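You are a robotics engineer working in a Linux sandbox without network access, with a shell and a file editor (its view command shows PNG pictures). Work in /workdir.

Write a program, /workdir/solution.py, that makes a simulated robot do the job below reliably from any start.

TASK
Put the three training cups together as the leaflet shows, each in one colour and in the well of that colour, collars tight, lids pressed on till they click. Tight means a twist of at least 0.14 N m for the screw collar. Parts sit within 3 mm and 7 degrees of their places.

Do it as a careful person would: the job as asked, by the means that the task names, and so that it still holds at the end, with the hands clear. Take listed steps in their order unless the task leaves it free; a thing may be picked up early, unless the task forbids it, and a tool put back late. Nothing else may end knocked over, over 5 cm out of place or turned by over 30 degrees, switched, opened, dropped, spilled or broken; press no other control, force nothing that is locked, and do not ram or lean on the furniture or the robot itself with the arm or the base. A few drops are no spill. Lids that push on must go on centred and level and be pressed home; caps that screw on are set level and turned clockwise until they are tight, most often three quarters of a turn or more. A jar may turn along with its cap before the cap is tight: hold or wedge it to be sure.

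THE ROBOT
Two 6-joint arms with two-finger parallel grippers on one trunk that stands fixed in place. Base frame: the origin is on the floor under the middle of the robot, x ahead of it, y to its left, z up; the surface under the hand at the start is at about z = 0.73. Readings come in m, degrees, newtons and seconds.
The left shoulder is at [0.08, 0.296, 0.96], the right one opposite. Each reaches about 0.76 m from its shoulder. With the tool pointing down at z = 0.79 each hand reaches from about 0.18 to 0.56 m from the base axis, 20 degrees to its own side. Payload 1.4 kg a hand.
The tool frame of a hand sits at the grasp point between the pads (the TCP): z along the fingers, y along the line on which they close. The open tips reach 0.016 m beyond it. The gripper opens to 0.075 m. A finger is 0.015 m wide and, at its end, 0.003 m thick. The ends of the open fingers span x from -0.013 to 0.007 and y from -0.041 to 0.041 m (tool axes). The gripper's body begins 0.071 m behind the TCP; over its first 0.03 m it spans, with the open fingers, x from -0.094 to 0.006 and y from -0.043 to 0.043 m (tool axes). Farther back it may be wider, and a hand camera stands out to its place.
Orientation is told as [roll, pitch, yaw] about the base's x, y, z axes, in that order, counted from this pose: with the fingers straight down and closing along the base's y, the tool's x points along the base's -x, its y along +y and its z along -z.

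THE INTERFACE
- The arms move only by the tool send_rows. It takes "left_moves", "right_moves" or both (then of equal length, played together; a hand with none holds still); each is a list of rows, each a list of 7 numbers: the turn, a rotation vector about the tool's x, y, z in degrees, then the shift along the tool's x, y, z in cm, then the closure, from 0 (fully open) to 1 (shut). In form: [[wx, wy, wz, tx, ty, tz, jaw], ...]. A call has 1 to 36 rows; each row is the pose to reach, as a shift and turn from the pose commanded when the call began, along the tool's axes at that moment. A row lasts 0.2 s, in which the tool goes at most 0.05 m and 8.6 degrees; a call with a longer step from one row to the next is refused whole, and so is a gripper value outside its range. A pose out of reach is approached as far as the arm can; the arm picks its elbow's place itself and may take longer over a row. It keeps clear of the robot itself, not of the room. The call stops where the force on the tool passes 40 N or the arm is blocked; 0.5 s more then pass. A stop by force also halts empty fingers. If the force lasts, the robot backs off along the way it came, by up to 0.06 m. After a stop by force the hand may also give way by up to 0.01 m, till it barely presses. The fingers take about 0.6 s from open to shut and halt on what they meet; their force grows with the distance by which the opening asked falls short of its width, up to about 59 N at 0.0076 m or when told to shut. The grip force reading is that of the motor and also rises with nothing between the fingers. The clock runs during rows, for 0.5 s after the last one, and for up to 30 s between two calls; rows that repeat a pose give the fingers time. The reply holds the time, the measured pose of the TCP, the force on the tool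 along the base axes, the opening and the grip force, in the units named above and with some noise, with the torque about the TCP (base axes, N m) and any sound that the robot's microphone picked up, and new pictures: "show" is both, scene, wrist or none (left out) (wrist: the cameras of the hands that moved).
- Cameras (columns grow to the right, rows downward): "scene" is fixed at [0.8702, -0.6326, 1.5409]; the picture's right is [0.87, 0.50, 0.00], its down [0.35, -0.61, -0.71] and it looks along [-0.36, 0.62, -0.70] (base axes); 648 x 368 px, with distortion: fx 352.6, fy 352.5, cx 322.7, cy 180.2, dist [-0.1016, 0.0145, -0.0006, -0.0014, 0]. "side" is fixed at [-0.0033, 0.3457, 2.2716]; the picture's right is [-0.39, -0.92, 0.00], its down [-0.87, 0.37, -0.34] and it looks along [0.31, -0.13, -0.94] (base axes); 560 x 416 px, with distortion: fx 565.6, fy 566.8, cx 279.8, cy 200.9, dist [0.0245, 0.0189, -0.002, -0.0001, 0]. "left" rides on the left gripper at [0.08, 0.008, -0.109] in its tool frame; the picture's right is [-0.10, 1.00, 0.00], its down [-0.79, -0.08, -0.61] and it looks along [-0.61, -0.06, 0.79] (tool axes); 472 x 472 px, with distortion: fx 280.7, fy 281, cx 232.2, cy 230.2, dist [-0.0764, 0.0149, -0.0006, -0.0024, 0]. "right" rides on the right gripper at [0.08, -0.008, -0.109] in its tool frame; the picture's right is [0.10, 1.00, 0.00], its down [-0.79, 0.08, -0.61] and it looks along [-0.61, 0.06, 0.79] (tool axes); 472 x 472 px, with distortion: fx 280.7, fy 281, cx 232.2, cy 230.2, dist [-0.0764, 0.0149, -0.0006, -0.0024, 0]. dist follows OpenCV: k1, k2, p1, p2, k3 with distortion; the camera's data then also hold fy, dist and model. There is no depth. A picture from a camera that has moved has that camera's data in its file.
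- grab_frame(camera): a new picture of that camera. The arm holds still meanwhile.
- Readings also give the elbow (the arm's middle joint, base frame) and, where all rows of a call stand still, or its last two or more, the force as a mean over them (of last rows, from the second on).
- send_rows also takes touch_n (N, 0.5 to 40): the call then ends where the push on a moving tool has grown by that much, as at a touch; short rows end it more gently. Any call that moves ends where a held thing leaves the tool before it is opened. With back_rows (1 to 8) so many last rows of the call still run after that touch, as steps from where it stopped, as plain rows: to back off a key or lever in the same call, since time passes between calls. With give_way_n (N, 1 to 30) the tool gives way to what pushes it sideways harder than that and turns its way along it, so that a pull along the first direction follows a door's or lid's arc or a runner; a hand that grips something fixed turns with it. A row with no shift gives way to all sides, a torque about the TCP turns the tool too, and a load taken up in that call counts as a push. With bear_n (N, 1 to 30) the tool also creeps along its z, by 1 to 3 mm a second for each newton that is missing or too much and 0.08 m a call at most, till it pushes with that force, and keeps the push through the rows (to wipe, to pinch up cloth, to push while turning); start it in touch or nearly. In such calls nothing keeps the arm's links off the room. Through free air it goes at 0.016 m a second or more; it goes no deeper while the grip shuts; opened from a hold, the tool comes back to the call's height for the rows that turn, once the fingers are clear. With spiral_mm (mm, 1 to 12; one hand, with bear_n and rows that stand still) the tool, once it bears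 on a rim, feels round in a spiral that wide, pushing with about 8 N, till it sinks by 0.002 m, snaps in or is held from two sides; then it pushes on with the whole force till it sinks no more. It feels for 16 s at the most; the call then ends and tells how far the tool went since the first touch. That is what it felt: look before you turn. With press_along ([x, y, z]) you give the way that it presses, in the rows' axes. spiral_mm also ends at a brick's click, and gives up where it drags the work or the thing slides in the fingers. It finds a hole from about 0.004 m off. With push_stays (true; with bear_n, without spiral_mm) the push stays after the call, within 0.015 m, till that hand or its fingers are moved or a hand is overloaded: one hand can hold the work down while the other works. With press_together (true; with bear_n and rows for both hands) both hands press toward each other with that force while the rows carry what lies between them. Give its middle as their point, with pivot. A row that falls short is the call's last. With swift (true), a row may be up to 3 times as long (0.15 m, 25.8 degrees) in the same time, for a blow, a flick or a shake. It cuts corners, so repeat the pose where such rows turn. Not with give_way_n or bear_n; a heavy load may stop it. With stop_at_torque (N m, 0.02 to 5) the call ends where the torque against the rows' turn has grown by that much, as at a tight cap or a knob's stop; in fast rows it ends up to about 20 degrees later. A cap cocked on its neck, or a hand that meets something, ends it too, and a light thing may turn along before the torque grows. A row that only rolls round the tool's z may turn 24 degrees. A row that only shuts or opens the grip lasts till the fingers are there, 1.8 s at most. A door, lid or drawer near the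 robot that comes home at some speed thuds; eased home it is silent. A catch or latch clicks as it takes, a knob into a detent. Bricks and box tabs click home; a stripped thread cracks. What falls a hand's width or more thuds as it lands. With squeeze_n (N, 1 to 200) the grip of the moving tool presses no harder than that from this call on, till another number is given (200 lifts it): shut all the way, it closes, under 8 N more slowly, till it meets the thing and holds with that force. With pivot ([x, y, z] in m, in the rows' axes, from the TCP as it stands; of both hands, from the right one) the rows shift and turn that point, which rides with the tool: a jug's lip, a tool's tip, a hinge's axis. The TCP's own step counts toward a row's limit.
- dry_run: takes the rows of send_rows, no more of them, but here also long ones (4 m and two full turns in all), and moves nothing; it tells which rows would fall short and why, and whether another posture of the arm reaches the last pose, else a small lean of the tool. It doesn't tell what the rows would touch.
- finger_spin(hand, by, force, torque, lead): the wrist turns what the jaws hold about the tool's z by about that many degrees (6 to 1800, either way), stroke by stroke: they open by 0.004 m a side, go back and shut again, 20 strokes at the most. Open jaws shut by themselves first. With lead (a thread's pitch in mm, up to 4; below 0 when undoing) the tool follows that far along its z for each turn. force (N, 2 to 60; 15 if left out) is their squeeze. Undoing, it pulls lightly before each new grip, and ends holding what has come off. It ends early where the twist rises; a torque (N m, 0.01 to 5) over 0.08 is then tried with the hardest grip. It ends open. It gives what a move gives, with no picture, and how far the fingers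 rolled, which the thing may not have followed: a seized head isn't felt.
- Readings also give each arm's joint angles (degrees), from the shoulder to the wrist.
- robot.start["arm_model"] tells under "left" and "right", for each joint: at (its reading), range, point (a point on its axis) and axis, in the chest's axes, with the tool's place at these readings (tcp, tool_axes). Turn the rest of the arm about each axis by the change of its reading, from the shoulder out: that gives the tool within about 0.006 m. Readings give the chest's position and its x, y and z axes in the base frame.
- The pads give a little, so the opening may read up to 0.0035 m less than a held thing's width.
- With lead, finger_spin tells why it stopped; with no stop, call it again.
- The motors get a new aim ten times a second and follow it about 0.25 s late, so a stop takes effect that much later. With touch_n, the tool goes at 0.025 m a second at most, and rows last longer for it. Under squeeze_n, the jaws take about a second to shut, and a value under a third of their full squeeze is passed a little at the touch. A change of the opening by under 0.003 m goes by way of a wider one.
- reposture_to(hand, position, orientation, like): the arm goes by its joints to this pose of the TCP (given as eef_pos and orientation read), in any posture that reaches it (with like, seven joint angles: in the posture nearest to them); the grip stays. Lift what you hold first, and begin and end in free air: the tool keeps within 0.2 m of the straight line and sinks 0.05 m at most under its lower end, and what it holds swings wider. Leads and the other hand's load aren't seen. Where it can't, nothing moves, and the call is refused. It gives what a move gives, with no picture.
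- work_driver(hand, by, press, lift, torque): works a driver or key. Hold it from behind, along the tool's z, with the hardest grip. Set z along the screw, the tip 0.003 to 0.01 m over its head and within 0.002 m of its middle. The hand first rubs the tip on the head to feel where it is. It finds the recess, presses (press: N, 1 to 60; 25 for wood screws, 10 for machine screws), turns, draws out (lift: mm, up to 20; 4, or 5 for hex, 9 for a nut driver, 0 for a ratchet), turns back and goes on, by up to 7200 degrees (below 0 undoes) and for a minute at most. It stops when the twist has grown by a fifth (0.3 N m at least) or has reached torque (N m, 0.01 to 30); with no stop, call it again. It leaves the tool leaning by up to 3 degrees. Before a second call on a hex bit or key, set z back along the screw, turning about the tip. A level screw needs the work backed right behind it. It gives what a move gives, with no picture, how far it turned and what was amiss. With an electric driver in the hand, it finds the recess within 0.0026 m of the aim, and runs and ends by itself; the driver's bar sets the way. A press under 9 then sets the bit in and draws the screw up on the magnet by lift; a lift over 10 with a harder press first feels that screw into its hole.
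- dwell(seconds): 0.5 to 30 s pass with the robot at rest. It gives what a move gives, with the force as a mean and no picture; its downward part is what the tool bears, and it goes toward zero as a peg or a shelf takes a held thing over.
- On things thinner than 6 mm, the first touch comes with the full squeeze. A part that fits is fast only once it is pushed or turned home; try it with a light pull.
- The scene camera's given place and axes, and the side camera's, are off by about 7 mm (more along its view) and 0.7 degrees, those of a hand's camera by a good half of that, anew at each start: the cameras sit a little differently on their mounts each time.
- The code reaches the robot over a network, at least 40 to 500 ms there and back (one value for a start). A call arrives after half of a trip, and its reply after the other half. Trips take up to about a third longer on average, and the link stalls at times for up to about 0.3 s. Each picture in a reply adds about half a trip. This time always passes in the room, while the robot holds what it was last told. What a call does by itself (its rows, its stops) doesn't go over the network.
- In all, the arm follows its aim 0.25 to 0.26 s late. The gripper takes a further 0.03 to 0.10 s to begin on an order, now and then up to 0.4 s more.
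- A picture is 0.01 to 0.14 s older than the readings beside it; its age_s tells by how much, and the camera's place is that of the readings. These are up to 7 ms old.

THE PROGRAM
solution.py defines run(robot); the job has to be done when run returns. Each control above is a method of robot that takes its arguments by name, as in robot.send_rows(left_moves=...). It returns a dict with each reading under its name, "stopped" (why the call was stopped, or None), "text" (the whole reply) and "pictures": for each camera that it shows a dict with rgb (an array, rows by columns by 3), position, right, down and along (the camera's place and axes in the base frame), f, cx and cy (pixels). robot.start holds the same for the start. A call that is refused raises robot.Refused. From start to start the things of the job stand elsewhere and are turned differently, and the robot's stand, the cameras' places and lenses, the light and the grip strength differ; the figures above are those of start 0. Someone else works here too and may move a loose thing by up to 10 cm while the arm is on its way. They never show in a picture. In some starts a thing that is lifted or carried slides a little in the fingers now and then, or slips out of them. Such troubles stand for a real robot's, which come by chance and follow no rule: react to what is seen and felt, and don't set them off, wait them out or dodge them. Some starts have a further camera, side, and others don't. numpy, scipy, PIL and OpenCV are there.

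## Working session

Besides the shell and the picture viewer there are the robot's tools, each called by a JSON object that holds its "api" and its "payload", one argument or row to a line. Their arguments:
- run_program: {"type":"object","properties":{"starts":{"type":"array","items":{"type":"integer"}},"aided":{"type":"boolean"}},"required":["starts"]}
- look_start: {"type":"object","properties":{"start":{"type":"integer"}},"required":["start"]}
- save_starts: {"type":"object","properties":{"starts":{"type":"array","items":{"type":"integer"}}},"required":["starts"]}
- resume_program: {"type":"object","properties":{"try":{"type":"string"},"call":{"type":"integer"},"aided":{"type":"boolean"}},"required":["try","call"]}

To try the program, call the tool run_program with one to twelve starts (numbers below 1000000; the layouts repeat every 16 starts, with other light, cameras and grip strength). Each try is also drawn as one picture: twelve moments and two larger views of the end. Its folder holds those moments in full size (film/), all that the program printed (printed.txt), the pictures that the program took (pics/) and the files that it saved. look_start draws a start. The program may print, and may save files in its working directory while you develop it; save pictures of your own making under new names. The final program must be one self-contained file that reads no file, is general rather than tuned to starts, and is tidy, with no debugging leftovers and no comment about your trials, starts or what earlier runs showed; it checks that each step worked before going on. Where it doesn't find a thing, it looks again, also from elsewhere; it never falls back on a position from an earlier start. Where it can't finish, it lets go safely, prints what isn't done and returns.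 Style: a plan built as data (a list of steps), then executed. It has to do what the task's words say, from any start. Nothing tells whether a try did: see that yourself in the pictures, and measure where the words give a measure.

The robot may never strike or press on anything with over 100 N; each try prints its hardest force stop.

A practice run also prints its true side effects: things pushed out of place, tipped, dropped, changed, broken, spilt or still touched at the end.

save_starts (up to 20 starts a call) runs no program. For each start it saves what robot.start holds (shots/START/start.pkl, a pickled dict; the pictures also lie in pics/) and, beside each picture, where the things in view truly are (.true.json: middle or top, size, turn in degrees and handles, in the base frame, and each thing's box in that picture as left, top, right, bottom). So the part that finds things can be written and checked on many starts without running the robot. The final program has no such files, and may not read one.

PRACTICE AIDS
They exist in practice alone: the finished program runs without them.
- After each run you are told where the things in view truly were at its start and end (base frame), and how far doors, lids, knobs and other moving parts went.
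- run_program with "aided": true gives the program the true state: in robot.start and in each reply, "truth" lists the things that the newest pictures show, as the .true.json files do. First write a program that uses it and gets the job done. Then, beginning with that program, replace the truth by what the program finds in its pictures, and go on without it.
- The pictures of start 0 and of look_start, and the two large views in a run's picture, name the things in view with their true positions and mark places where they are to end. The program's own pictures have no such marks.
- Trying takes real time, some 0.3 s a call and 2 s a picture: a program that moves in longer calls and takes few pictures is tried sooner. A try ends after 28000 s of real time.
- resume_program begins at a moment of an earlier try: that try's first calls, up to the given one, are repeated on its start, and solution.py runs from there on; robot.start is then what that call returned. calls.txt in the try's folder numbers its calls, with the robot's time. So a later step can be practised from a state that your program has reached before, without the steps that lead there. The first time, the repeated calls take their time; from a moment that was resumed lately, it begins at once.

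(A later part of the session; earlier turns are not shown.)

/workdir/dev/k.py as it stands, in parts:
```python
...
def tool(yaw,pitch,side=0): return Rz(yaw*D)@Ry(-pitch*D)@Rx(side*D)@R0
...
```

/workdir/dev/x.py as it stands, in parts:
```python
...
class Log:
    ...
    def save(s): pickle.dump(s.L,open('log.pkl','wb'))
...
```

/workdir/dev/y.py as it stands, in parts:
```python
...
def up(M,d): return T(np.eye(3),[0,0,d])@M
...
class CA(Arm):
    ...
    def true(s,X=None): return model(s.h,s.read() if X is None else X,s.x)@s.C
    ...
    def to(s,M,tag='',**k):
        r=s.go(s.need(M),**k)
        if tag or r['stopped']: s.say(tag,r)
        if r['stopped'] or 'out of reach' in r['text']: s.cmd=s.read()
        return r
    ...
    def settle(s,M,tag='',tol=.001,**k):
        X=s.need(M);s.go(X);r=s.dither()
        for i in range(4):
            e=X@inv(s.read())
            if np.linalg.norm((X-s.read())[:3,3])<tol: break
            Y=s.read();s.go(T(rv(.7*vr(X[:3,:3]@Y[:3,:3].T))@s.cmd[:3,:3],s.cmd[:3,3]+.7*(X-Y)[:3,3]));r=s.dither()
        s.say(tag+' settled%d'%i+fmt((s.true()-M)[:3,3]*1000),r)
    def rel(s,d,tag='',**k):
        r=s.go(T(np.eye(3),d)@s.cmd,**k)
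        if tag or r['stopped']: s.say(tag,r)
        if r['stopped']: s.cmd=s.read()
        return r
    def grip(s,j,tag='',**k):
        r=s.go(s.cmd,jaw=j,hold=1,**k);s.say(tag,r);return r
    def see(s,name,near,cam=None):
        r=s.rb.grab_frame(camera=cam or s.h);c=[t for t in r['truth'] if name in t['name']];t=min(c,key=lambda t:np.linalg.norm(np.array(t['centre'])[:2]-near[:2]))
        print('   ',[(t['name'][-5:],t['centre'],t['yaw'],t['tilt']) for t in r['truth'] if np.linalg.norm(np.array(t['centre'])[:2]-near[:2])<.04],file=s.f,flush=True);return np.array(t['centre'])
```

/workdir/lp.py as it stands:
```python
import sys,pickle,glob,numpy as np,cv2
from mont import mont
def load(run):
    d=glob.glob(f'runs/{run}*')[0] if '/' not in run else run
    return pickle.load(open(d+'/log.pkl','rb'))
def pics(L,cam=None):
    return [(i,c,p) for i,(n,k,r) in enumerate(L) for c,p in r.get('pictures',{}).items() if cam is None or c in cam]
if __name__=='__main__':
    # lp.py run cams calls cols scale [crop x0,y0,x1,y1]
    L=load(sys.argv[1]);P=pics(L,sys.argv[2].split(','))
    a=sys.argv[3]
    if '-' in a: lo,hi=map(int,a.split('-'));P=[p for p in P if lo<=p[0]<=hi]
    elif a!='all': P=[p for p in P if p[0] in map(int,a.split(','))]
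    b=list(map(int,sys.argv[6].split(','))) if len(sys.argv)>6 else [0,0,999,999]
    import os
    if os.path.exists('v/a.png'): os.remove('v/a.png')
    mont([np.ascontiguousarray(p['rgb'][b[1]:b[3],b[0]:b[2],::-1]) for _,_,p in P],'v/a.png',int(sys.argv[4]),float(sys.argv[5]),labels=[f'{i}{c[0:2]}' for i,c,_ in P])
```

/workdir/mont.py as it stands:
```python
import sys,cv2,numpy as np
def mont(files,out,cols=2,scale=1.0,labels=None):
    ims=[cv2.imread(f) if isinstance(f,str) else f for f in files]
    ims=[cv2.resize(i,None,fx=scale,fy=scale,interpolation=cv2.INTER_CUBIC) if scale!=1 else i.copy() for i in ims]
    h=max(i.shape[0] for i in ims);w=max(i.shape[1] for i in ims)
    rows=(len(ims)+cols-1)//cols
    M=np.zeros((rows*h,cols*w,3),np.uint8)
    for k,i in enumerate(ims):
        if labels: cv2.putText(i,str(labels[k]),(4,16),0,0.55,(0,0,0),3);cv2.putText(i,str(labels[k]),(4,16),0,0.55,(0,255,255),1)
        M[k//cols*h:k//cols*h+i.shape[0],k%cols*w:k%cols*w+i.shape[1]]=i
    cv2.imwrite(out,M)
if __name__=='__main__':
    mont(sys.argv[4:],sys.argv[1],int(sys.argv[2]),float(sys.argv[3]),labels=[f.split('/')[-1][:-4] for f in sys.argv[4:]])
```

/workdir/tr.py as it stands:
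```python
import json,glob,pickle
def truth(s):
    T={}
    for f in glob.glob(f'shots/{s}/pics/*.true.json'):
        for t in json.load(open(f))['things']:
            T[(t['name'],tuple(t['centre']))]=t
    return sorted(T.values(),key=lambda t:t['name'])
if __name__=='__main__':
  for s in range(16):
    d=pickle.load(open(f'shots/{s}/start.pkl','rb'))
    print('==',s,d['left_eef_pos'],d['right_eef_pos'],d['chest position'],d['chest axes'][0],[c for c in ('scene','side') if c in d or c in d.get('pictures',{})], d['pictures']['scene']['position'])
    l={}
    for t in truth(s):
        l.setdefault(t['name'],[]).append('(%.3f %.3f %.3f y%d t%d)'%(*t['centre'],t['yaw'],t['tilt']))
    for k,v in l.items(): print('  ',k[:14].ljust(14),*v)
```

```bash
cd /workdir; python3 tr.py; cat runs/007_start0/out.txt | tail -20; python3 -c "
import pickle;print(pickle.load(open('G.pkl','rb')))"
```

```text
== 0 [0.3197, 0.232, 1.013] [0.2985, -0.4017, 0.9621] [0.0, 0.0, 0.9599] [1.0, -0.0004, 0.0] ['scene', 'side'] [ 0.8702 -0.6326  1.5409]
   cup holder     (0.455 0.040 0.754 y-90 t0)
   cup lid        (0.595 -0.383 0.758 y44 t0) (0.558 -0.097 0.758 y89 t0) (0.515 -0.182 0.758 y-132 t0)
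   drinking spout (0.367 -0.252 0.749 y122 t0) (0.346 -0.110 0.749 y-109 t0) (0.379 -0.382 0.754 y-5 t25)
   handle ring    (0.656 -0.068 0.764 y-144 t7) (0.578 0.271 0.770 y-17 t0) (0.342 0.166 0.759 y-153 t0)
   screw collar   (0.688 -0.251 0.750 y-44 t18) (0.685 -0.344 0.751 y-126 t20) (0.484 -0.358 0.753 y65 t0)
   training cup   (0.405 0.454 0.790 y-77 t0) (0.343 0.296 0.779 y71 t0) (0.532 0.405 0.790 y134 t0)
== 1 [0.3143, 0.1033, 0.9651] [0.2945, -0.1569, 1.0294] [-0.0, -0.0001, 0.9599] [1.0, -0.0004, 0.0] ['scene', 'side'] [ 0.8407 -0.7781  1.476 ]
   cup holder     (0.455 -0.010 0.754 y-90 t0)
   cup lid        (0.630 -0.226 0.758 y-67 t0) (0.425 -0.461 0.753 y-90 t15) (0.350 -0.297 0.747 y108 t0)
   drinking spout (0.343 -0.125 0.749 y169 t0) (0.656 -0.147 0.760 y121 t0) (0.480 -0.203 0.760 y-140 t0)
   handle ring    (0.590 0.176 0.770 y-114 t0) (0.600 0.080 0.771 y-90 t0) (0.651 -0.036 0.770 y-19 t0)
   screw collar   (0.515 -0.430 0.753 y9 t0) (0.612 -0.470 0.742 y-19 t0) (0.432 -0.310 0.753 y-117 t0)
   training cup   (0.493 0.282 0.790 y-143 t0) (0.318 0.346 0.756 y-90 t90) (0.593 0.275 0.790 y-137 t0)
== 2 [0.3356, 0.2077, 0.9662] [0.2951, -0.4097, 0.9636] [-0.0002, 0.0001, 0.9601] [1.0, 0.0, 0.0] ['scene', 'side'] [ 0.7417 -0.6332  1.6653]
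   cup holder     (0.455 0.040 0.754 y-90 t0)
   cup lid        (0.696 -0.359 0.753 y-53 t15) (0.350 -0.271 0.747 y-20 t0) (0.552 -0.263 0.758 y93 t0)
   drinking spout (0.474 -0.263 0.760 y121 t0) (0.464 -0.423 0.749 y-101 t0) (0.664 -0.276 0.760 y-131 t0)
   handle ring    (0.683 -0.169 0.764 y74 t7) (0.591 0.216 0.770 y104 t0) (0.600 0.040 0.771 y-90 t0)
   screw collar   (0.357 -0.082 0.742 y150 t0) (0.382 -0.380 0.749 y-135 t15) (0.556 -0.424 0.742 y96 t0)
   training cup   (0.541 0.331 0.790 y-64 t0) (0.360 0.141 0.779 y-175 t0) (0.446 0.459 0.790 y115 t0)
== 3 [0.3304, 0.2145, 0.9649] [0.2742, -0.4464, 0.9647] [-0.0, 0.0, 0.96] [1.0, -0.0004, 0.0] ['scene', 'side'] [ 0.4504 -0.7487  1.6674]
   cup holder     (0.455 -0.010 0.754 y-90 t0)
   cup lid        (0.637 -0.400 0.758 y-147 t0) (0.523 -0.476 0.747 y43 t0) (0.631 -0.305 0.758 y-142 t0)
   drinking spout (0.371 -0.313 0.749 y56 t0) (0.375 -0.105 0.751 y-171 t8) (0.344 -0.227 0.749 y-63 t0)
   handle ring    (0.600 -0.100 0.771 y-90 t0) (0.612 0.164 0.770 y-105 t0) (0.600 -0.010 0.771 y-90 t0)
   screw collar   (0.520 -0.206 0.753 y57 t0) (0.551 -0.382 0.753 y91 t0) (0.695 -0.195 0.749 y-173 t15)
   training cup   (0.319 0.412 0.756 y-86 t90) (0.336 0.209 0.756 y97 t90) (0.580 0.329 0.790 y133 t0)
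== 4 [0.2801, 0.1813, 1.0011] [0.2774, -0.4462, 0.9644] [0.0, 0.0002, 0.9597] [1.0, -0.0004, 0.0] ['scene', 'side'] [ 0.8047 -0.3898  1.8279]
   cup holder     (0.455 0.040 0.754 y-90 t0)
   cup lid        (0.365 -0.213 0.747 y38 t0) (0.474 -0.339 0.758 y-55 t0) (0.653 -0.141 0.758 y41 t0)
   drinking spout (0.588 -0.404 0.755 y-9 t30) (0.591 -0.289 0.760 y77 t0) (0.660 -0.364 0.760 y160 t0)
   handle ring    (0.600 -0.050 0.771 y-90 t0) (0.590 0.193 0.770 y-70 t0) (0.677 0.068 0.748 y-108 t70)
   screw collar   (0.503 -0.425 0.742 y33 t0) (0.530 -0.184 0.753 y-88 t0) (0.348 -0.034 0.742 y150 t0)
   training cup   (0.598 0.347 0.790 y-174 t0) (0.509 0.408 0.790 y-79 t0) (0.340 0.232 0.779 y58 t0)
== 5 [0.3073, 0.1284, 1.0031] [0.2596, -0.4701, 0.9943] [0.0002, -0.0001, 0.9602] [1.0, -0.0004, 0.0] ['scene', 'side'] [ 0.6573 -0.7975  1.627 ]
   cup holder     (0.455 -0.060 0.754 y-90 t0)
   cup lid        (0.416 -0.506 0.754 y6 t17) (0.684 -0.264 0.756 y-123 t24) (0.608 -0.521 0.747 y177 t0)
   drinking spout (0.352 -0.027 0.749 y-104 t0) (0.343 -0.429 0.749 y-4 t0) (0.616 -0.341 0.760 y-52 t0)
   handle ring    (0.484 -0.343 0.770 y121 t0) (0.600 0.030 0.771 y-90 t0) (0.600 -0.060 0.771 y-90 t0)
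   screw collar   (0.352 -0.325 0.742 y-99 t0) (0.335 -0.156 0.742 y-170 t0) (0.520 -0.524 0.742 y66 t0)
   training cup   (0.329 0.191 0.756 y91 t90) (0.594 0.114 0.790 y150 t0) (0.519 0.265 0.790 y-90 t0)
== 6 [0.3057, 0.1315, 0.966] [0.2492, -0.4767, 0.9643] [0.0001, 0.0002, 0.96] [1.0, -0.0004, 0.0] ['scene', 'side'] [0.7791 0.5544 1.8077]
   cup holder     (0.455 -0.060 0.754 y-90 t0)
   cup lid        (0.661 -0.261 0.758 y115 t0) (0.605 -0.344 0.758 y-88 t0) (0.509 -0.515 0.747 y150 t0)
   drinking spout (0.362 -0.028 0.749 y1 t0) (0.695 -0.151 0.751 y-147 t8) (0.594 -0.509 0.754 y-76 t23)
   handle ring    (0.363 -0.242 0.759 y6 t0) (0.653 0.091 0.764 y-39 t7) (0.600 -0.060 0.771 y-90 t0)
   screw collar   (0.356 -0.431 0.742 y110 t0) (0.687 -0.393 0.750 y134 t18) (0.546 -0.248 0.753 y-177 t0)
   training cup   (0.347 0.139 0.779 y-91 t0) (0.549 0.290 0.790 y-3 t0) (0.526 0.196 0.790 y-127 t0)
== 7 [0.329, 0.221, 0.9659] [0.2961, -0.4107, 0.962] [0.0002, -0.0001, 0.96] [1.0, -0.0004, 0.0] ['scene', 'side'] [ 0.5331 -0.6011  1.7579]
   cup holder     (0.455 0.040 0.754 y-90 t0)
   cup lid        (0.607 -0.235 0.758 y-11 t0) (0.696 -0.191 0.753 y96 t15) (0.696 -0.293 0.753 y161 t15)
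   drinking spout (0.346 -0.299 0.749 y-167 t0) (0.358 -0.224 0.749 y-168 t0) (0.527 -0.153 0.760 y-154 t0)
   handle ring    (0.639 -0.108 0.764 y-90 t7) (0.436 0.287 0.752 y64 t59) (0.649 0.071 0.770 y-168 t0)
   screw collar   (0.355 -0.075 0.742 y-104 t0) (0.502 -0.232 0.753 y-74 t0) (0.456 -0.425 0.742 y141 t0)
   training cup   (0.604 0.308 0.790 y-16 t0) (0.545 0.226 0.790 y86 t0) (0.495 0.465 0.790 y74 t0)
== 8 [0.3501, 0.1821, 0.9663] [0.2857, -0.4263, 0.964] [0.0, -0.0, 0.9601] [1.0, -0.0004, 0.0] ['scene', 'side'] [0.7861 0.6483 1.8102]
   cup holder     (0.455 0.040 0.754 y-90 t0)
   cup lid        (0.588 -0.409 0.754 y84 t16) (0.489 -0.155 0.758 y169 t0) (0.576 -0.192 0.758 y-65 t0)
   drinking spout (0.361 0.040 0.749 y-98 t0) (0.573 -0.330 0.760 y49 t0) (0.377 -0.325 0.754 y-100 t24)
   handle ring    (0.600 -0.050 0.771 y-90 t0) (0.656 0.230 0.770 y3 t0) (0.600 0.040 0.771 y-90 t0)
   screw collar   (0.427 -0.412 0.748 y106 t14) (0.699 -0.271 0.748 y93 t13) (0.669 -0.155 0.753 y126 t0)
   training cup   (0.328 0.413 0.756 y-99 t90) (0.509 0.240 0.790 y-102 t0) (0.556 0.365 0.790 y-136 t0)
== 9 [0.3114, 0.2416, 0.9947] [0.3016, -0.3929, 0.9621] [0.0002, 0.0001, 0.9599] [1.0, -0.0004, 0.0] ['scene', 'side'] [ 0.8042 -0.5969  2.0976]
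   cup holder     (0.455 0.140 0.754 y-90 t0)
   cup lid        (0.535 -0.159 0.758 y99 t0) (0.653 -0.106 0.758 y114 t0) (0.348 -0.169 0.747 y-170 t0)
   drinking spout (0.434 -0.151 0.760 y-69 t0) (0.365 -0.034 0.749 y71 t0) (0.644 -0.246 0.760 y-149 t0)
   handle ring    (0.658 0.042 0.764 y139 t7) (0.645 0.298 0.752 y152 t59) (0.341 0.230 0.759 y171 t0)
   screw collar   (0.521 -0.316 0.748 y145 t13) (0.400 -0.266 0.753 y-116 t0) (0.515 -0.075 0.753 y180 t0)
   training cup   (0.539 0.527 0.790 y-161 t0) (0.366 0.412 0.779 y32 t0) (0.537 0.340 0.790 y-70 t0)
== 10 [0.2798, 0.1837, 1.0279] [0.2845, -0.4268, 0.9615] [0.0, -0.0001, 0.9601] [1.0, -0.0004, 0.0] ['scene', 'side'] [ 0.1316 -0.5284  1.7514]
   cup holder     (0.505 0.140 0.754 y-90 t0)
   cup lid        (0.528 -0.316 0.747 y68 t0) (0.410 -0.211 0.747 y-58 t0) (0.668 -0.224 0.758 y-81 t0)
   drinking spout (0.409 -0.004 0.749 y-19 t0) (0.605 -0.103 0.760 y-162 t0) (0.400 -0.098 0.749 y-77 t0)
   handle ring    (0.656 -0.020 0.756 y80 t65) (0.610 0.453 0.770 y123 t0) (0.592 0.155 0.756 y-162 t65)
   screw collar   (0.561 -0.216 0.753 y126 t0) (0.610 -0.311 0.749 y-148 t15) (0.507 -0.067 0.753 y143 t0)
   training cup   (0.681 0.273 0.790 y173 t0) (0.387 0.182 0.779 y-55 t0) (0.403 0.322 0.779 y67 t0)
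== 11 [0.3172, 0.2363, 0.9653] [0.2925, -0.413, 0.9645] [0.0, 0.0, 0.96] [1.0, -0.0004, 0.0] ['scene', 'side'] [ 0.5918 -1.0548  1.6761]
   cup holder     (0.455 0.090 0.754 y-90 t0)
   cup lid        (0.685 -0.241 0.756 y-92 t23) (0.376 -0.190 0.754 y-127 t16) (0.519 -0.185 0.758 y-29 t0)
   drinking spout (0.519 -0.360 0.751 y170 t8) (0.620 -0.367 0.749 y62 t0) (0.350 -0.300 0.749 y63 t0)
   handle ring    (0.600 0.000 0.771 y-90 t0) (0.600 0.180 0.771 y-90 t0) (0.600 0.090 0.771 y-90 t0)
   screw collar   (0.499 -0.273 0.753 y-79 t0) (0.687 -0.128 0.750 y72 t18) (0.353 -0.094 0.742 y128 t0)
   training cup   (0.570 0.272 0.790 y5 t0) (0.531 0.470 0.790 y-127 t0) (0.487 0.308 0.790 y-33 t0)
== 12 [0.313, 0.2422, 0.9654] [0.2939, -0.4169, 0.9643] [0.0001, 0.0, 0.9601] [1.0, -0.0004, 0.0] ['scene', 'side'] [ 0.7933 -0.7337  1.5195]
   cup holder     (0.455 0.040 0.754 y-90 t0)
   cup lid        (0.548 -0.261 0.758 y86 t0) (0.372 0.051 0.753 y93 t15) (0.420 -0.426 0.747 y-16 t0)
   drinking spout (0.693 -0.010 0.754 y151 t23) (0.692 -0.335 0.754 y132 t25) (0.338 -0.161 0.749 y-60 t0)
   handle ring    (0.645 -0.138 0.770 y-18 t0) (0.600 0.300 0.770 y-84 t0) (0.676 0.140 0.764 y-17 t7)
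   screw collar   (0.553 -0.425 0.742 y109 t0) (0.532 -0.174 0.753 y167 t0) (0.429 -0.204 0.753 y24 t0)
   training cup   (0.580 0.212 0.790 y69 t0) (0.337 0.345 0.779 y-93 t0) (0.509 0.411 0.790 y179 t0)
== 13 [0.3454, 0.3068, 0.9659] [0.2966, -0.4084, 0.9621] [0.0001, -0.0, 0.9599] [1.0, 0.0, 0.0] ['scene', 'side'] [ 0.8757 -0.4858  1.7103]
   cup holder     (0.455 0.040 0.754 y-90 t0)
   cup lid        (0.608 -0.411 0.753 y32 t15) (0.698 -0.132 0.753 y-107 t14) (0.492 -0.347 0.758 y-174 t0)
   drinking spout (0.560 -0.329 0.760 y-151 t0) (0.445 -0.207 0.760 y176 t0) (0.340 -0.158 0.749 y-8 t0)
   handle ring    (0.599 -0.143 0.770 y-14 t0) (0.604 0.288 0.770 y-100 t0) (0.574 0.068 0.756 y-71 t65)
   screw collar   (0.515 -0.253 0.753 y180 t0) (0.362 -0.335 0.742 y82 t0) (0.681 -0.308 0.752 y-82 t24)
   training cup   (0.475 0.284 0.790 y135 t0) (0.351 0.389 0.779 y-2 t0) (0.498 0.436 0.790 y-29 t0)
== 14 [0.3129, 0.2424, 1.0141] [0.303, -0.3865, 0.9627] [0.0001, 0.0001, 0.9601] [1.0, -0.0004, 0.0] ['scene', 'side'] [ 0.5896 -0.6585  1.6269]
   cup holder     (0.505 0.090 0.754 y-90 t0)
   cup lid        (0.434 -0.363 0.747 y53 t0) (0.403 0.040 0.747 y82 t0) (0.614 -0.351 0.755 y-85 t22)
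   drinking spout (0.509 -0.325 0.760 y-2 t0) (0.452 -0.196 0.760 y-99 t0) (0.724 -0.304 0.760 y138 t0)
   handle ring    (0.701 -0.019 0.764 y-39 t10) (0.642 0.391 0.770 y98 t0) (0.723 0.222 0.764 y18 t7)
   screw collar   (0.732 -0.124 0.751 y-158 t22) (0.415 -0.270 0.742 y122 t0) (0.633 -0.140 0.753 y-120 t0)
   training cup   (0.492 0.347 0.790 y-69 t0) (0.406 0.264 0.779 y-27 t0) (0.376 0.425 0.756 y93 t90)
== 15 [0.3103, 0.2464, 0.9647] [0.2956, -0.4053, 0.9626] [-0.0, 0.0, 0.9601] [1.0, -0.0004, 0.0] ['scene', 'side'] [ 0.8985 -0.6615  1.5375]
   cup holder     (0.505 0.090 0.754 y-90 t0)
   cup lid        (0.455 -0.359 0.753 y-26 t15) (0.546 -0.379 0.747 y118 t0) (0.709 -0.193 0.758 y-35 t0)
   drinking spout (0.399 -0.089 0.749 y96 t0) (0.513 -0.174 0.760 y-6 t0) (0.453 -0.154 0.760 y4 t0)
   handle ring    (0.645 -0.075 0.770 y72 t0) (0.618 0.371 0.770 y-154 t0) (0.650 0.090 0.771 y-90 t0)
   screw collar   (0.393 0.031 0.742 y125 t0) (0.585 -0.239 0.753 y150 t0) (0.734 -0.287 0.751 y-142 t21)
   training cup   (0.407 0.455 0.779 y17 t0) (0.404 0.127 0.779 y146 t0) (0.509 0.408 0.790 y-125 t0)
    [('g cup', [0.529, 0.405, 0.919], 134.0, 1)]
[8.20e-03 7.00e-04 1.61e-02 1.00e+00]
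28 above settled2[0.1 0.5 0.2] l [455.1 -55.5 845.3] c-r [2.0 -1.6 4.8] F [-0.7 0.4 -0.7] T [-0.03, -0.02, 0.03] w50.7 g14 
    [('g cup', [0.453, -0.056, 0.827], 80.0, 0)]
30 down l [456.5 -57.0 843.4] c-r [0.6 0.0 -1.4] F [-0.7 0.1 -0.4] T [0.01, -0.01, 0.0] w50.7 g14 
31 down l [456.2 -57.8 839.0] c-r [0.9 0.8 -5.1] F [-0.2 1.0 0.5] T [0.04, 0.03, -0.01] w50.7 g15 
32 down l [457.2 -57.4 833.0] c-r [-0.1 0.4 -7.2] F [0.6 0.6 0.4] T [0.02, -0.02, 0.0] w50.7 g14 
33 down l [456.5 -56.4 822.8] c-r [0.7 -0.5 -4.9] F [-0.2 -0.6 0.1] T [0.06, 0.01, 0.0] w50.7 g14 
34 down l [456.7 -56.3 815.6] c-r [0.5 -0.6 -5.7] F [0.4 -0.4 0.7] T [0.01, 0.04, -0.02] w50.7 g14 
    [('g cup', [0.455, -0.056, 0.798], 80.0, 0)]
36 open l [456.8 -57.1 814.9] c-r [0.4 0.2 -5.1] F [-1.7 0.1 1.1] T [-0.02, 0.0, 0.04] w74.8 g0 
37 up l [456.3 -58.2 927.6] c-r [0.2 0.8 2.4] F [-0.6 0.3 0.3] T [-0.02, -0.08, 0.02] w74.8 g0 
    [('g cup', [0.456, -0.056, 0.797], 80.0, 0)]
43 pre settled1[-0.8 -0.1 -0.2] l [341.2 165.9 815.8] c-r [1.4 0.3 0.5] F [0.2 -0.1 0.1] T [0.02, 0.02, 0.04] w74.8 g0 
47 at settled1[-0.1 0.2 0.3] l [341.9 166.2 786.3] c-r [1.2 -0.1 -0.1] F [-0.1 -0.2 0.6] T [0.0, 0.01, 0.01] w74.8 g0 
    [(' ring', [0.342, 0.166, 0.759], -153.0, 0)]
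49 grip l [342.3 166.1 786.4] c-r [0.8 0.0 -0.2] F [0.8 -1.4 0.3] T [0.02, 0.03, -0.02] w56.3 g14 
    [(' ring', [0.343, 0.166, 0.759], -153.0, 0)]
51 lift l [339.9 167.0 921.2] c-r [2.1 -1.0 4.8] F [-0.1 0.7 -2.3] T [-0.04, -0.06, 0.0] w56.3 g14 
    [(' ring', [0.34, 0.168, 0.892], -153.0, 1)]
{'cup': {'rb': np.float64(25.705), 'zs': np.float64(80.314), 'rn': np.float64(20.94), 'h': 98, 'ri': np.float64(18.194), 'cb': np.float64(1.989), 'zs2': np.float64(79.968)}, 'ring': {'ro': np.float64(27.872), 'ri': np.float64(22.155), 't': np.float64(4.15), 'y0': 30, 'z0': np.float64(0.32), 'y1': np.float64(45.522), 'z1': np.float64(-1.376), 'y2': np.float64(50.416), 'z2': np.float64(-17.864), 'y3': np.float64(50.28), 'z3': np.float64(-25.171), 'y4': np.float64(43.215), 'z4': np.float64(-53.127), 'tube': np.float64(4.003)}, 'collar': {'r': np.float64(26.058), 'zs': np.float64(17.191), 'r2': np.float64(20.586), 'h': 25, 'ri': np.float64(13.449)}, 'lid': {'r': np.float64(24.647), 'h': 35, 'c': np.float64(8.809), 'r0': np.float64(24.742)}, 'spout': {'r': np.float64(21.029), 'z0': np.float64(7.003), 'z1': np.float64(7.547), 'rb': np.float64(12.589), 'zb': np.float64(18.756), 'rn': np.float64(8.323), 'zn': np.float64(21.566), 'h': 38, 'rt': np.float64(7.447)}, 'holder': {'well': np.float64(27.049), 'depth': np.float64(19.608), 'disc': np.float64(19.864), 'dot': np.float64(4.74), 'dx': np.float64(34.31), 'top': 27, 'hw': np.float64(41.781), 'hl': np.float64(144.789), 'pitch': np.float64(95.014)}, 'peg': {'r': 26, 'zs': 55, 'rn': 21, 'h': 62}}
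```

View /workdir/start0/pics/000_scene.png

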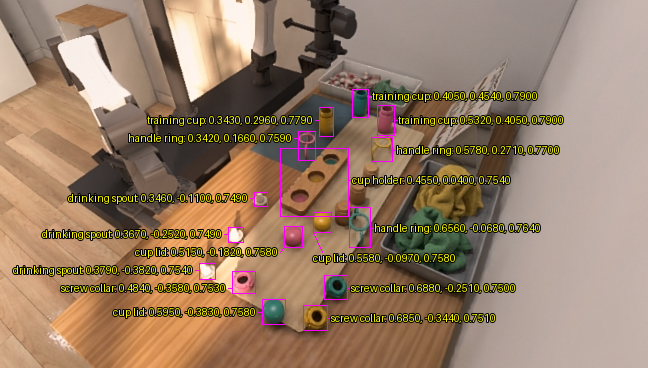

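```bash
cd /workdir; tail -5 runs/007_start0/calls.txt; ls runs/007_start0; python3 - <<'E'
import pickle
L=pickle.load(open('runs/007_start0/log.pkl','rb'))
print(L[51][2]['text']); print([k for k in L[51][2]]); print(L[52][2]['truth'][:3])
import json
print(json.load(open('shots/0/pics/000_scene.true.json')).keys())
for t in json.load(open('shots/0/pics/000_scene.true.json'))['things']: print(t)
E
```

```text
48 89.5 s grab_frame
49 91.9 s send_rows
50 92.2 s grab_frame
51 94.0 s send_rows
52 94.3 s grab_frame
calls.txt
film
film.png
log.pkl
out.txt
pics
printed.txt
solution.py
time_s: 94.0
left_eef_pos: [0.3412, 0.1596, 0.9243]
left_orientation: [1.5, -21.8, -63.3]
left_contact_force: [-0.1, 0.7, -2.3]
left_wrist_torque: [-0.04, -0.06, 0.0]
left_gripper_width: 0.0563
left_grip_force: 13.5
left_joint angles: [24.8, 1.4, 0.0, 115.8, 44.5, 77.9, -36.3]
left_elbow: [0.0813, 0.2911, 1.2257]
right_eef_pos: [0.2987, -0.4016, 0.9621]
right_orientation: [-0.4, 0.4, -0.2]
right_contact_force: [-0.2, 1.0, 0.2]
right_wrist_torque: [-0.01, 0.01, 0.05]
right_gripper_width: 0.0749
right_grip_force: 0.0
right_joint angles: [-19.5, 6.5, 0.0, 101.8, 71.9, 90.5, -19.3]
right_elbow: [0.1088, -0.3147, 1.2217]
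left joints allow a turn about the tool's z of: [80.0, -160.0]
chest position: [0.0, 0.0, 0.9599]
chest axes: [[1.0, 0.0, 0.0], [0.0, 1.0, 0.0], [0.0, 0.0, 1.0]]
['stopped', 'text', 'time_s', 'left_eef_pos', 'left_orientation', 'left_contact_force', 'left_wrist_torque', 'left_gripper_width', 'left_grip_force', 'left_joint angles', 'left_elbow', 'right_eef_pos', 'right_orientation', 'right_contact_force', 'right_wrist_torque', 'right_gripper_width', 'right_grip_force', 'right_joint angles', 'right_elbow', "left joints allow a turn about the tool's z of", 'chest position', 'chest axes', 'truth', 'pictures']
[{'name': 'training cup', 'centre': [0.405, 0.454, 0.79], 'size': [0.052, 0.052, 0.098], 'yaw': -77.0, 'tilt': 0, 'foot_top_z': [0.741, 0.839]}, {'name': 'handle ring', 'centre': [0.656, -0.068, 0.764], 'size': [0.057, 0.112, 0.059], 'yaw': -144.0, 'tilt': 7, 'foot_top_z': [0.728, 0.8]}, {'name': 'drinking spout', 'centre': [0.367, -0.252, 0.749], 'size': [0.042, 0.042, 0.038], 'yaw': 122.0, 'tilt': 0, 'foot_top_z': [0.73, 0.768]}]
dict_keys(['time_s', 'things'])
{'name': 'training cup', 'centre': [0.405, 0.454, 0.79], 'size': [0.052, 0.052, 0.098], 'yaw': -77.0, 'tilt': 0, 'foot_top_z': [0.741, 0.839], 'box': [352, 89, 368, 117]}
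{'name': 'handle ring', 'centre': [0.656, -0.068, 0.764], 'size': [0.057, 0.112, 0.059], 'yaw': -144.0, 'tilt': 7, 'foot_top_z': [0.728, 0.8], 'box': [349, 207, 370, 247]}
{'name': 'drinking spout', 'centre': [0.367, -0.252, 0.749], 'size': [0.042, 0.042, 0.038], 'yaw': 122.0, 'tilt': 0, 'foot_top_z': [0.73, 0.768], 'box': [228, 227, 243, 242]}
{'name': 'training cup', 'centre': [0.343, 0.296, 0.779], 'size': [0.052, 0.052, 0.098], 'yaw': 71.0, 'tilt': 0, 'foot_top_z': [0.73, 0.828], 'box': [319, 107, 333, 136]}
{'name': 'handle ring', 'centre': [0.578, 0.271, 0.77], 'size': [0.057, 0.112, 0.059], 'yaw': -17.0, 'tilt': 0, 'foot_top_z': [0.74, 0.799], 'box': [371, 137, 392, 161]}
{'name': 'drinking spout', 'centre': [0.346, -0.11, 0.749], 'size': [0.042, 0.042, 0.038], 'yaw': -109.0, 'tilt': 0, 'foot_top_z': [0.73, 0.768], 'box': [254, 192, 267, 206]}
{'name': 'training cup', 'centre': [0.532, 0.405, 0.79], 'size': [0.052, 0.052, 0.098], 'yaw': 134.0, 'tilt': 0, 'foot_top_z': [0.741, 0.839], 'box': [377, 105, 394, 135]}
{'name': 'handle ring', 'centre': [0.342, 0.166, 0.759], 'size': [0.057, 0.112, 0.059], 'yaw': -153.0, 'tilt': 0, 'foot_top_z': [0.729, 0.788], 'box': [298, 131, 315, 160]}
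{'name': 'drinking spout', 'centre': [0.379, -0.382, 0.754], 'size': [0.042, 0.042, 0.038], 'yaw': -5.0, 'tilt': 25, 'foot_top_z': [0.726, 0.782], 'box': [199, 263, 215, 279]}
{'name': 'screw collar', 'centre': [0.688, -0.251, 0.75], 'size': [0.053, 0.053, 0.025], 'yaw': -44.0, 'tilt': 18, 'foot_top_z': [0.727, 0.773], 'box': [324, 275, 347, 299]}
{'name': 'cup lid', 'centre': [0.595, -0.383, 0.758], 'size': [0.05, 0.05, 0.035], 'yaw': 44.0, 'tilt': 0, 'foot_top_z': [0.741, 0.776], 'box': [262, 299, 285, 324]}
{'name': 'screw collar', 'centre': [0.685, -0.344, 0.751], 'size': [0.053, 0.053, 0.025], 'yaw': -126.0, 'tilt': 20, 'foot_top_z': [0.726, 0.775], 'box': [303, 305, 327, 330]}
{'name': 'cup lid', 'centre': [0.558, -0.097, 0.758], 'size': [0.05, 0.05, 0.035], 'yaw': 89.0, 'tilt': 0, 'foot_top_z': [0.741, 0.776], 'box': [313, 212, 331, 232]}
{'name': 'screw collar', 'centre': [0.484, -0.358, 0.753], 'size': [0.053, 0.053, 0.025], 'yaw': 65.0, 'tilt': 0, 'foot_top_z': [0.741, 0.766], 'box': [232, 271, 255, 293]}
{'name': 'cup lid', 'centre': [0.515, -0.182, 0.758], 'size': [0.05, 0.05, 0.035], 'yaw': -132.0, 'tilt': 0, 'foot_top_z': [0.741, 0.776], 'box': [284, 226, 302, 247]}
{'name': 'cup holder', 'centre': [0.455, 0.04, 0.754], 'size': [0.29, 0.084, 0.027], 'yaw': -90.0, 'tilt': 0, 'foot_top_z': [0.741, 0.768], 'box': [280, 148, 348, 216]}
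```

```bash
cd /workdir; cat > solution.py <<'E'
import sys,os
sys.path.insert(0,'/workdir/dev')
from y import *
def run(robot):
    rb=Log(robot);f=open('out.txt','w')
    try:
        L=CA(rb,'left',0,f);R=CA(rb,'right',0,f);R.jaw=0;L.jaw=1
        W=np.array([.456,-.056,.748])
        P=T(tool(0,20),W+[0,0,.082])
        print(ik('left',P),file=f)
        L.to(up(P,.10));L.settle(up(P,.06),'pre');L.see('ring',W)
        L.settle(up(P,.025),'above');L.see('ring',W)
        for i in range(4): L.rel([0,0,-.008],'down',v=.004)
        L.see('ring',W);L.grip(0,'open');L.rel([0,0,.12],'up');L.see('ring',W)
        L.to(T(tool(0,0),[.33,.25,.98]),'home')
        # spout
        c=np.array([.367,-.252,.730]);G=T(tool(20,10),c+[0,0,.022])
        R.to(up(G,.12));R.settle(up(G,.04),'pre');R.see('spout',c);R.settle(G,'at');R.see('spout',c);R.grip(1,'grip',squeeze_n=10);R.see('spout',c)
        R.to(up(G,.16),'lift');p=R.see('spout',c)
        hold=inv(R.true())@[*p,1];print(np.round(hold,4),file=f)
        P=T(tool(32,10),W+[0,0,.098-.007+.019]-tool(32,10)@hold[:3])
        R.to(up(P,.06));R.settle(up(P,.02),'above');R.see('spout',W)
        for i in range(4): R.rel([0,0,-.007],'down',v=.004)
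        R.see('spout',W);R.grip(0,'open');R.rel([0,0,.06],'up');R.see('spout',W)
        # collar
        c=np.array([.484,-.358,.741]);G=T(tool(-8,10),c+[0,0,.020])
        R.to(up(G,.18));R.settle(up(G,.04),'pre');R.see('collar',c);R.settle(G,'at');R.see('collar',c);R.grip(1,'grip',squeeze_n=20);R.see('collar',c)
        R.to(up(G,.18),'lift');p=R.see('collar',c)
        hold=inv(R.true())@[*p,1];print(np.round(hold,4),file=f)
        P=T(tool(32,10),W+[0,0,.084+.0125]-tool(32,10)@hold[:3])
        R.to(up(P,.08));R.settle(up(P,.035),'above');R.see('collar',W);R.settle(up(P,.02),'above');R.see('collar',W)
        R.rel([0,0,0],'stay')
    finally: rb.save()
E
```

```text
(no output)
```

{"api": "resume_program", "payload": {
  "try": "007_start0",
  "call": 51,
  "aided": true
}}

```text
start 0: the program ran to its end; ended at 247 s after 88 calls; force stops 0; side effects: cups pink collar is still touched; picture: runs/008_start0/film.png
truly, at the start (base frame, m): training cup middle [0.405, 0.454, 0.79], turned -77.0 degrees; handle ring middle [0.656, -0.068, 0.764], turned -144.0 degrees; drinking spout middle [0.367, -0.252, 0.749], turned 122.0 degrees; training cup middle [0.343, 0.296, 0.779], turned 71.0 degrees; handle ring middle [0.578, 0.271, 0.77], turned -17.0 degrees; drinking spout middle [0.346, -0.11, 0.749], turned -109.0 degrees; training cup middle [0.532, 0.405, 0.79], turned 134.0 degrees; handle ring middle [0.342, 0.166, 0.759], turned -153.0 degrees; drinking spout middle [0.379, -0.382, 0.754], turned -5.0 degrees; screw collar middle [0.688, -0.251, 0.75], turned -44.0 degrees; cup lid middle [0.595, -0.383, 0.758], turned 44.0 degrees; screw collar middle [0.685, -0.344, 0.751], turned -126.0 degrees; cup lid middle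 [0.558, -0.097, 0.758], turned 89.0 degrees; screw collar middle [0.484, -0.358, 0.753], turned 65.0 degrees; cup lid middle [0.515, -0.182, 0.758], turned -132.0 degrees; cup holder middle [0.455, 0.04, 0.754], turned -90.0 degrees
truly, at the end (base frame, m): training cup middle [0.405, 0.454, 0.79], turned -77.0 degrees; handle ring middle [0.656, -0.068, 0.764], turned -144.0 degrees; drinking spout middle [0.455, -0.055, 0.859], turned 138.0 degrees; training cup middle [0.343, 0.296, 0.779], turned 71.0 degrees; handle ring middle [0.578, 0.271, 0.77], turned -17.0 degrees; drinking spout middle [0.346, -0.11, 0.749], turned -109.0 degrees; training cup middle [0.456, -0.056, 0.797], turned 80.0 degrees; handle ring middle [0.455, -0.057, 0.802], turned -90.0 degrees; drinking spout middle [0.379, -0.382, 0.754], turned -5.0 degrees; screw collar middle [0.688, -0.251, 0.75], turned -44.0 degrees; cup lid middle [0.595, -0.383, 0.758], turned 44.0 degrees; screw collar middle [0.685, -0.344, 0.751], turned -126.0 degrees; cup lid middle [0.558, -0.097, 0.758], turned 89.0 degrees; screw collar middle [0.454, -0.056, 0.864], turned 105.0 degrees; cup lid middle [0.515, -0.182, 0.758], turned -132.0 degrees; cup holder middle [0.455, 0.04, 0.754], turned -90.0 degrees
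```

```bash
cd /workdir; cat runs/008_start0/out.txt; tail -3 runs/008_start0/calls.txt; head -3 runs/008_start0/calls.txt; python3 lp.py 008 left,right all 5 0.8 100,20,400,320; 
```

```text
(array([ 43.09709758,  60.74254102,  46.69804734,  57.67597319,
       103.51386986,  41.32385816]), 0.49507249071798975)
11 pre settled3[0.1 -1.0 0.1] l [456.1 -57.0 890.1] c-r [-0.6 1.4 -0.2] F [2.6 -1.4 0.5] T [0.03, 0.04, -0.05] w56.0 g14 
    [('g cup', [0.455, -0.056, 0.797], 80.0, 0), (' ring', [0.455, -0.057, 0.861], -90.0, 0)]
18 above settled2[-0.2 -0.4 -0.8] l [455.8 -56.4 854.2] c-r [-1.4 2.3 -3.2] F [-0.4 0.4 0.1] T [0.01, 0.02, 0.03] w56.0 g13 
    [('g cup', [0.455, -0.056, 0.797], 80.0, 0), (' ring', [0.456, -0.057, 0.825], -90.0, 2)]
20 down l [456.1 -56.0 846.6] c-r [-1.6 2.0 -3.6] F [2.1 -1.1 -0.9] T [0.01, -0.02, 0.0] w56.0 g13 
21 down l [455.6 -55.9 837.8] c-r [-1.1 1.9 -2.8] F [1.3 -1.2 0.1] T [0.0, 0.04, 0.0] w56.0 g14 
22 down l [455.7 -56.5 833.2] c-r [-1.2 2.6 -6.2] F [0.2 0.1 0.0] T [0.02, 0.0, -0.03] w56.0 g13 
23 down l [456.5 -56.7 830.2] c-r [-2.0 2.8 -11.3] F [2.0 -1.4 4.2] T [0.06, 0.06, 0.0] w55.9 g13 
    [('g cup', [0.456, -0.056, 0.797], 80.0, 0), (' ring', [0.456, -0.057, 0.802], -90.0, 0)]
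25 open l [456.3 -56.5 827.8] c-r [-1.8 2.6 -8.9] F [0.6 -0.8 -0.1] T [0.05, 0.05, -0.02] w74.8 g0 
26 up l [456.9 -56.4 925.1] c-r [-3.1 2.1 13.3] F [-2.9 3.1 -0.4] T [-0.08, -0.04, 0.04] w74.8 g0  left hand out of reach, approached as far as the arm can: row 4 (row 4: the arm can't take that pose from this posture; short by 0.026 m and 0.0 degrees)
    [('g cup', [0.456, -0.056, 0.797], 80.0, 0), (' ring', [0.455, -0.057, 0.802], -90.0, 0)]
28 home l [330.6 248.2 954.0] c-r [-0.5 1.9 25.8] F [2.9 -0.7 0.8] T [0.02, -0.01, 0.05] w74.8 g0 
33 pre settled1[-0.6 -0.2 -0.4] r [366.4 -252.2 791.6] c-r [1.7 0.1 0.5] F [-2.3 0.3 -0.8] T [0.0, -0.01, -0.03] w74.9 g0 
    [('spout', [0.367, -0.252, 0.749], 122.0, 0)]
38 at settled1[0.4 0.2 -0.2] r [367.4 -251.8 751.8] c-r [1.2 -0.1 0.6] F [-0.2 0.3 0.5] T [-0.02, -0.03, 0.02] w74.9 g0 
    [('spout', [0.367, -0.252, 0.749], 122.0, 0)]
40 grip r [367.2 -252.5 751.8] c-r [1.4 0.6 0.6] F [0.8 0.0 -1.4] T [0.04, -0.01, -0.04] w40.7 g10 
    [('spout', [0.367, -0.252, 0.749], 122.0, 0)]
42 lift r [364.9 -252.0 905.6] c-r [2.2 0.0 6.5] F [-0.6 -0.1 -1.0] T [-0.02, -0.02, 0.02] w40.7 g10 
    [('spout', [0.365, -0.253, 0.902], 122.0, 1)]
[ 9.0e-04 -9.0e-04  3.5e-03  1.0e+00]
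48 above settled1[0.6 0.3 -0.3] r [456.3 -54.8 881.3] c-r [0.6 0.0 1.3] F [-1.2 -0.1 -1.0] T [0.0, -0.01, 0.01] w40.7 g10 
    [('spout', [0.455, -0.055, 0.878], 134.0, 1), ('g cup', [0.456, -0.056, 0.797], 80.0, 0), (' ring', [0.455, -0.057, 0.802], -90.0, 0)]
50 down r [456.8 -54.3 878.2] c-r [0.1 -0.5 -2.7] F [0.6 -0.2 0.8] T [0.0, 0.05, 0.0] w40.7 g10 
51 down r [456.6 -55.2 871.0] c-r [0.4 0.4 -2.4] F [1.5 0.0 0.4] T [-0.02, 0.0, -0.01] w40.7 g9 
52 down r [457.8 -54.2 868.0] c-r [-0.8 -0.7 -6.5] F [0.4 -0.4 -0.1] T [-0.01, 0.02, 0.0] w40.7 g10 
53 down r [457.7 -52.7 866.2] c-r [-0.7 -2.3 -11.8] F [1.9 1.5 4.9] T [0.02, 0.02, 0.01] w40.7 g10 
    [('spout', [0.456, -0.053, 0.864], 134.0, 4), ('g cup', [0.456, -0.055, 0.797], 80.0, 1), (' ring', [0.456, -0.056, 0.803], -90.0, 1)]
55 open r [457.3 -53.2 863.9] c-r [-0.3 -1.8 -9.5] F [0.4 0.1 0.6] T [-0.01, 0.07, 0.04] w74.7 g0 
56 up r [456.6 -53.8 918.6] c-r [-0.1 -0.8 -4.1] F [-3.4 -1.4 -0.8] T [0.03, -0.04, -0.05] w74.7 g0 
    [('spout', [0.455, -0.055, 0.859], 138.0, 0), ('g cup', [0.456, -0.056, 0.797], 80.0, 0), (' ring', [0.455, -0.057, 0.802], -90.0, 0)]
60 pre settled0[-0.6 0.3 -0.6] r [483.4 -357.7 800.4] c-r [0.6 -0.3 0.6] F [-1.9 0.2 0.2] T [0.05, -0.01, 0.0] w74.7 g0 
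    [('ollar', [0.484, -0.358, 0.753], 65.0, 0)]
71 at settled3[0.3 0.0 -0.2] r [484.3 -358.0 760.8] c-r [1.1 -0.3 1.4] F [0.1 0.0 -0.6] T [0.0, -0.01, 0.03] w74.7 g0 
    [('ollar', [0.484, -0.358, 0.753], 65.0, 0)]
73 grip r [484.2 -357.6 760.8] c-r [1.2 -0.7 1.4] F [1.5 -0.5 0.4] T [0.03, 0.07, 0.0] w52.1 g16 
    [('ollar', [0.484, -0.359, 0.754], 65.0, 0)]
75 lift r [482.9 -358.1 933.1] c-r [1.3 0.1 8.1] F [-1.7 1.2 -1.2] T [-0.02, -0.03, 0.02] w52.1 g16 
    [('ollar', [0.484, -0.359, 0.926], 65.0, 1)]
[-1.0e-04 -8.0e-04  7.2e-03  1.0e+00]
83 above settled2[-0.7 0.5 -0.1] r [453.8 -55.6 886.4] c-r [1.6 -0.1 2.9] F [-0.3 -1.2 -1.0] T [0.05, 0.02, 0.01] w52.1 g15 
    [('spout', [0.455, -0.055, 0.859], 138.0, 0), ('g cup', [0.456, -0.056, 0.797], 80.0, 0), (' ring', [0.455, -0.057, 0.802], -90.0, 0), ('ollar', [0.454, -0.055, 0.879], 105.0, 0)]
86 above settled0[-0.5 -0.7 0.1] r [453.9 -56.7 871.6] c-r [0.5 0.7 -0.0] F [-1.8 -1.7 0.1] T [-0.04, -0.02, 0.02] w52.1 g16 
    [('spout', [0.455, -0.055, 0.859], 138.0, 0), ('g cup', [0.456, -0.056, 0.797], 80.0, 0), (' ring', [0.455, -0.057, 0.802], -90.0, 0), ('ollar', [0.454, -0.056, 0.864], 105.0, 0)]
88 stay r [453.9 -56.7 871.6] c-r [0.5 0.7 -0.0] F [-1.3 -0.8 -0.3] T [0.05, -0.01, -0.02] w52.1 g16 
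137 245.6 s send_rows
138 245.8 s grab_frame
139 246.9 s send_rows
1 2.7 s send_rows
2 4.1 s send_rows
3 7.4 s send_rows
```

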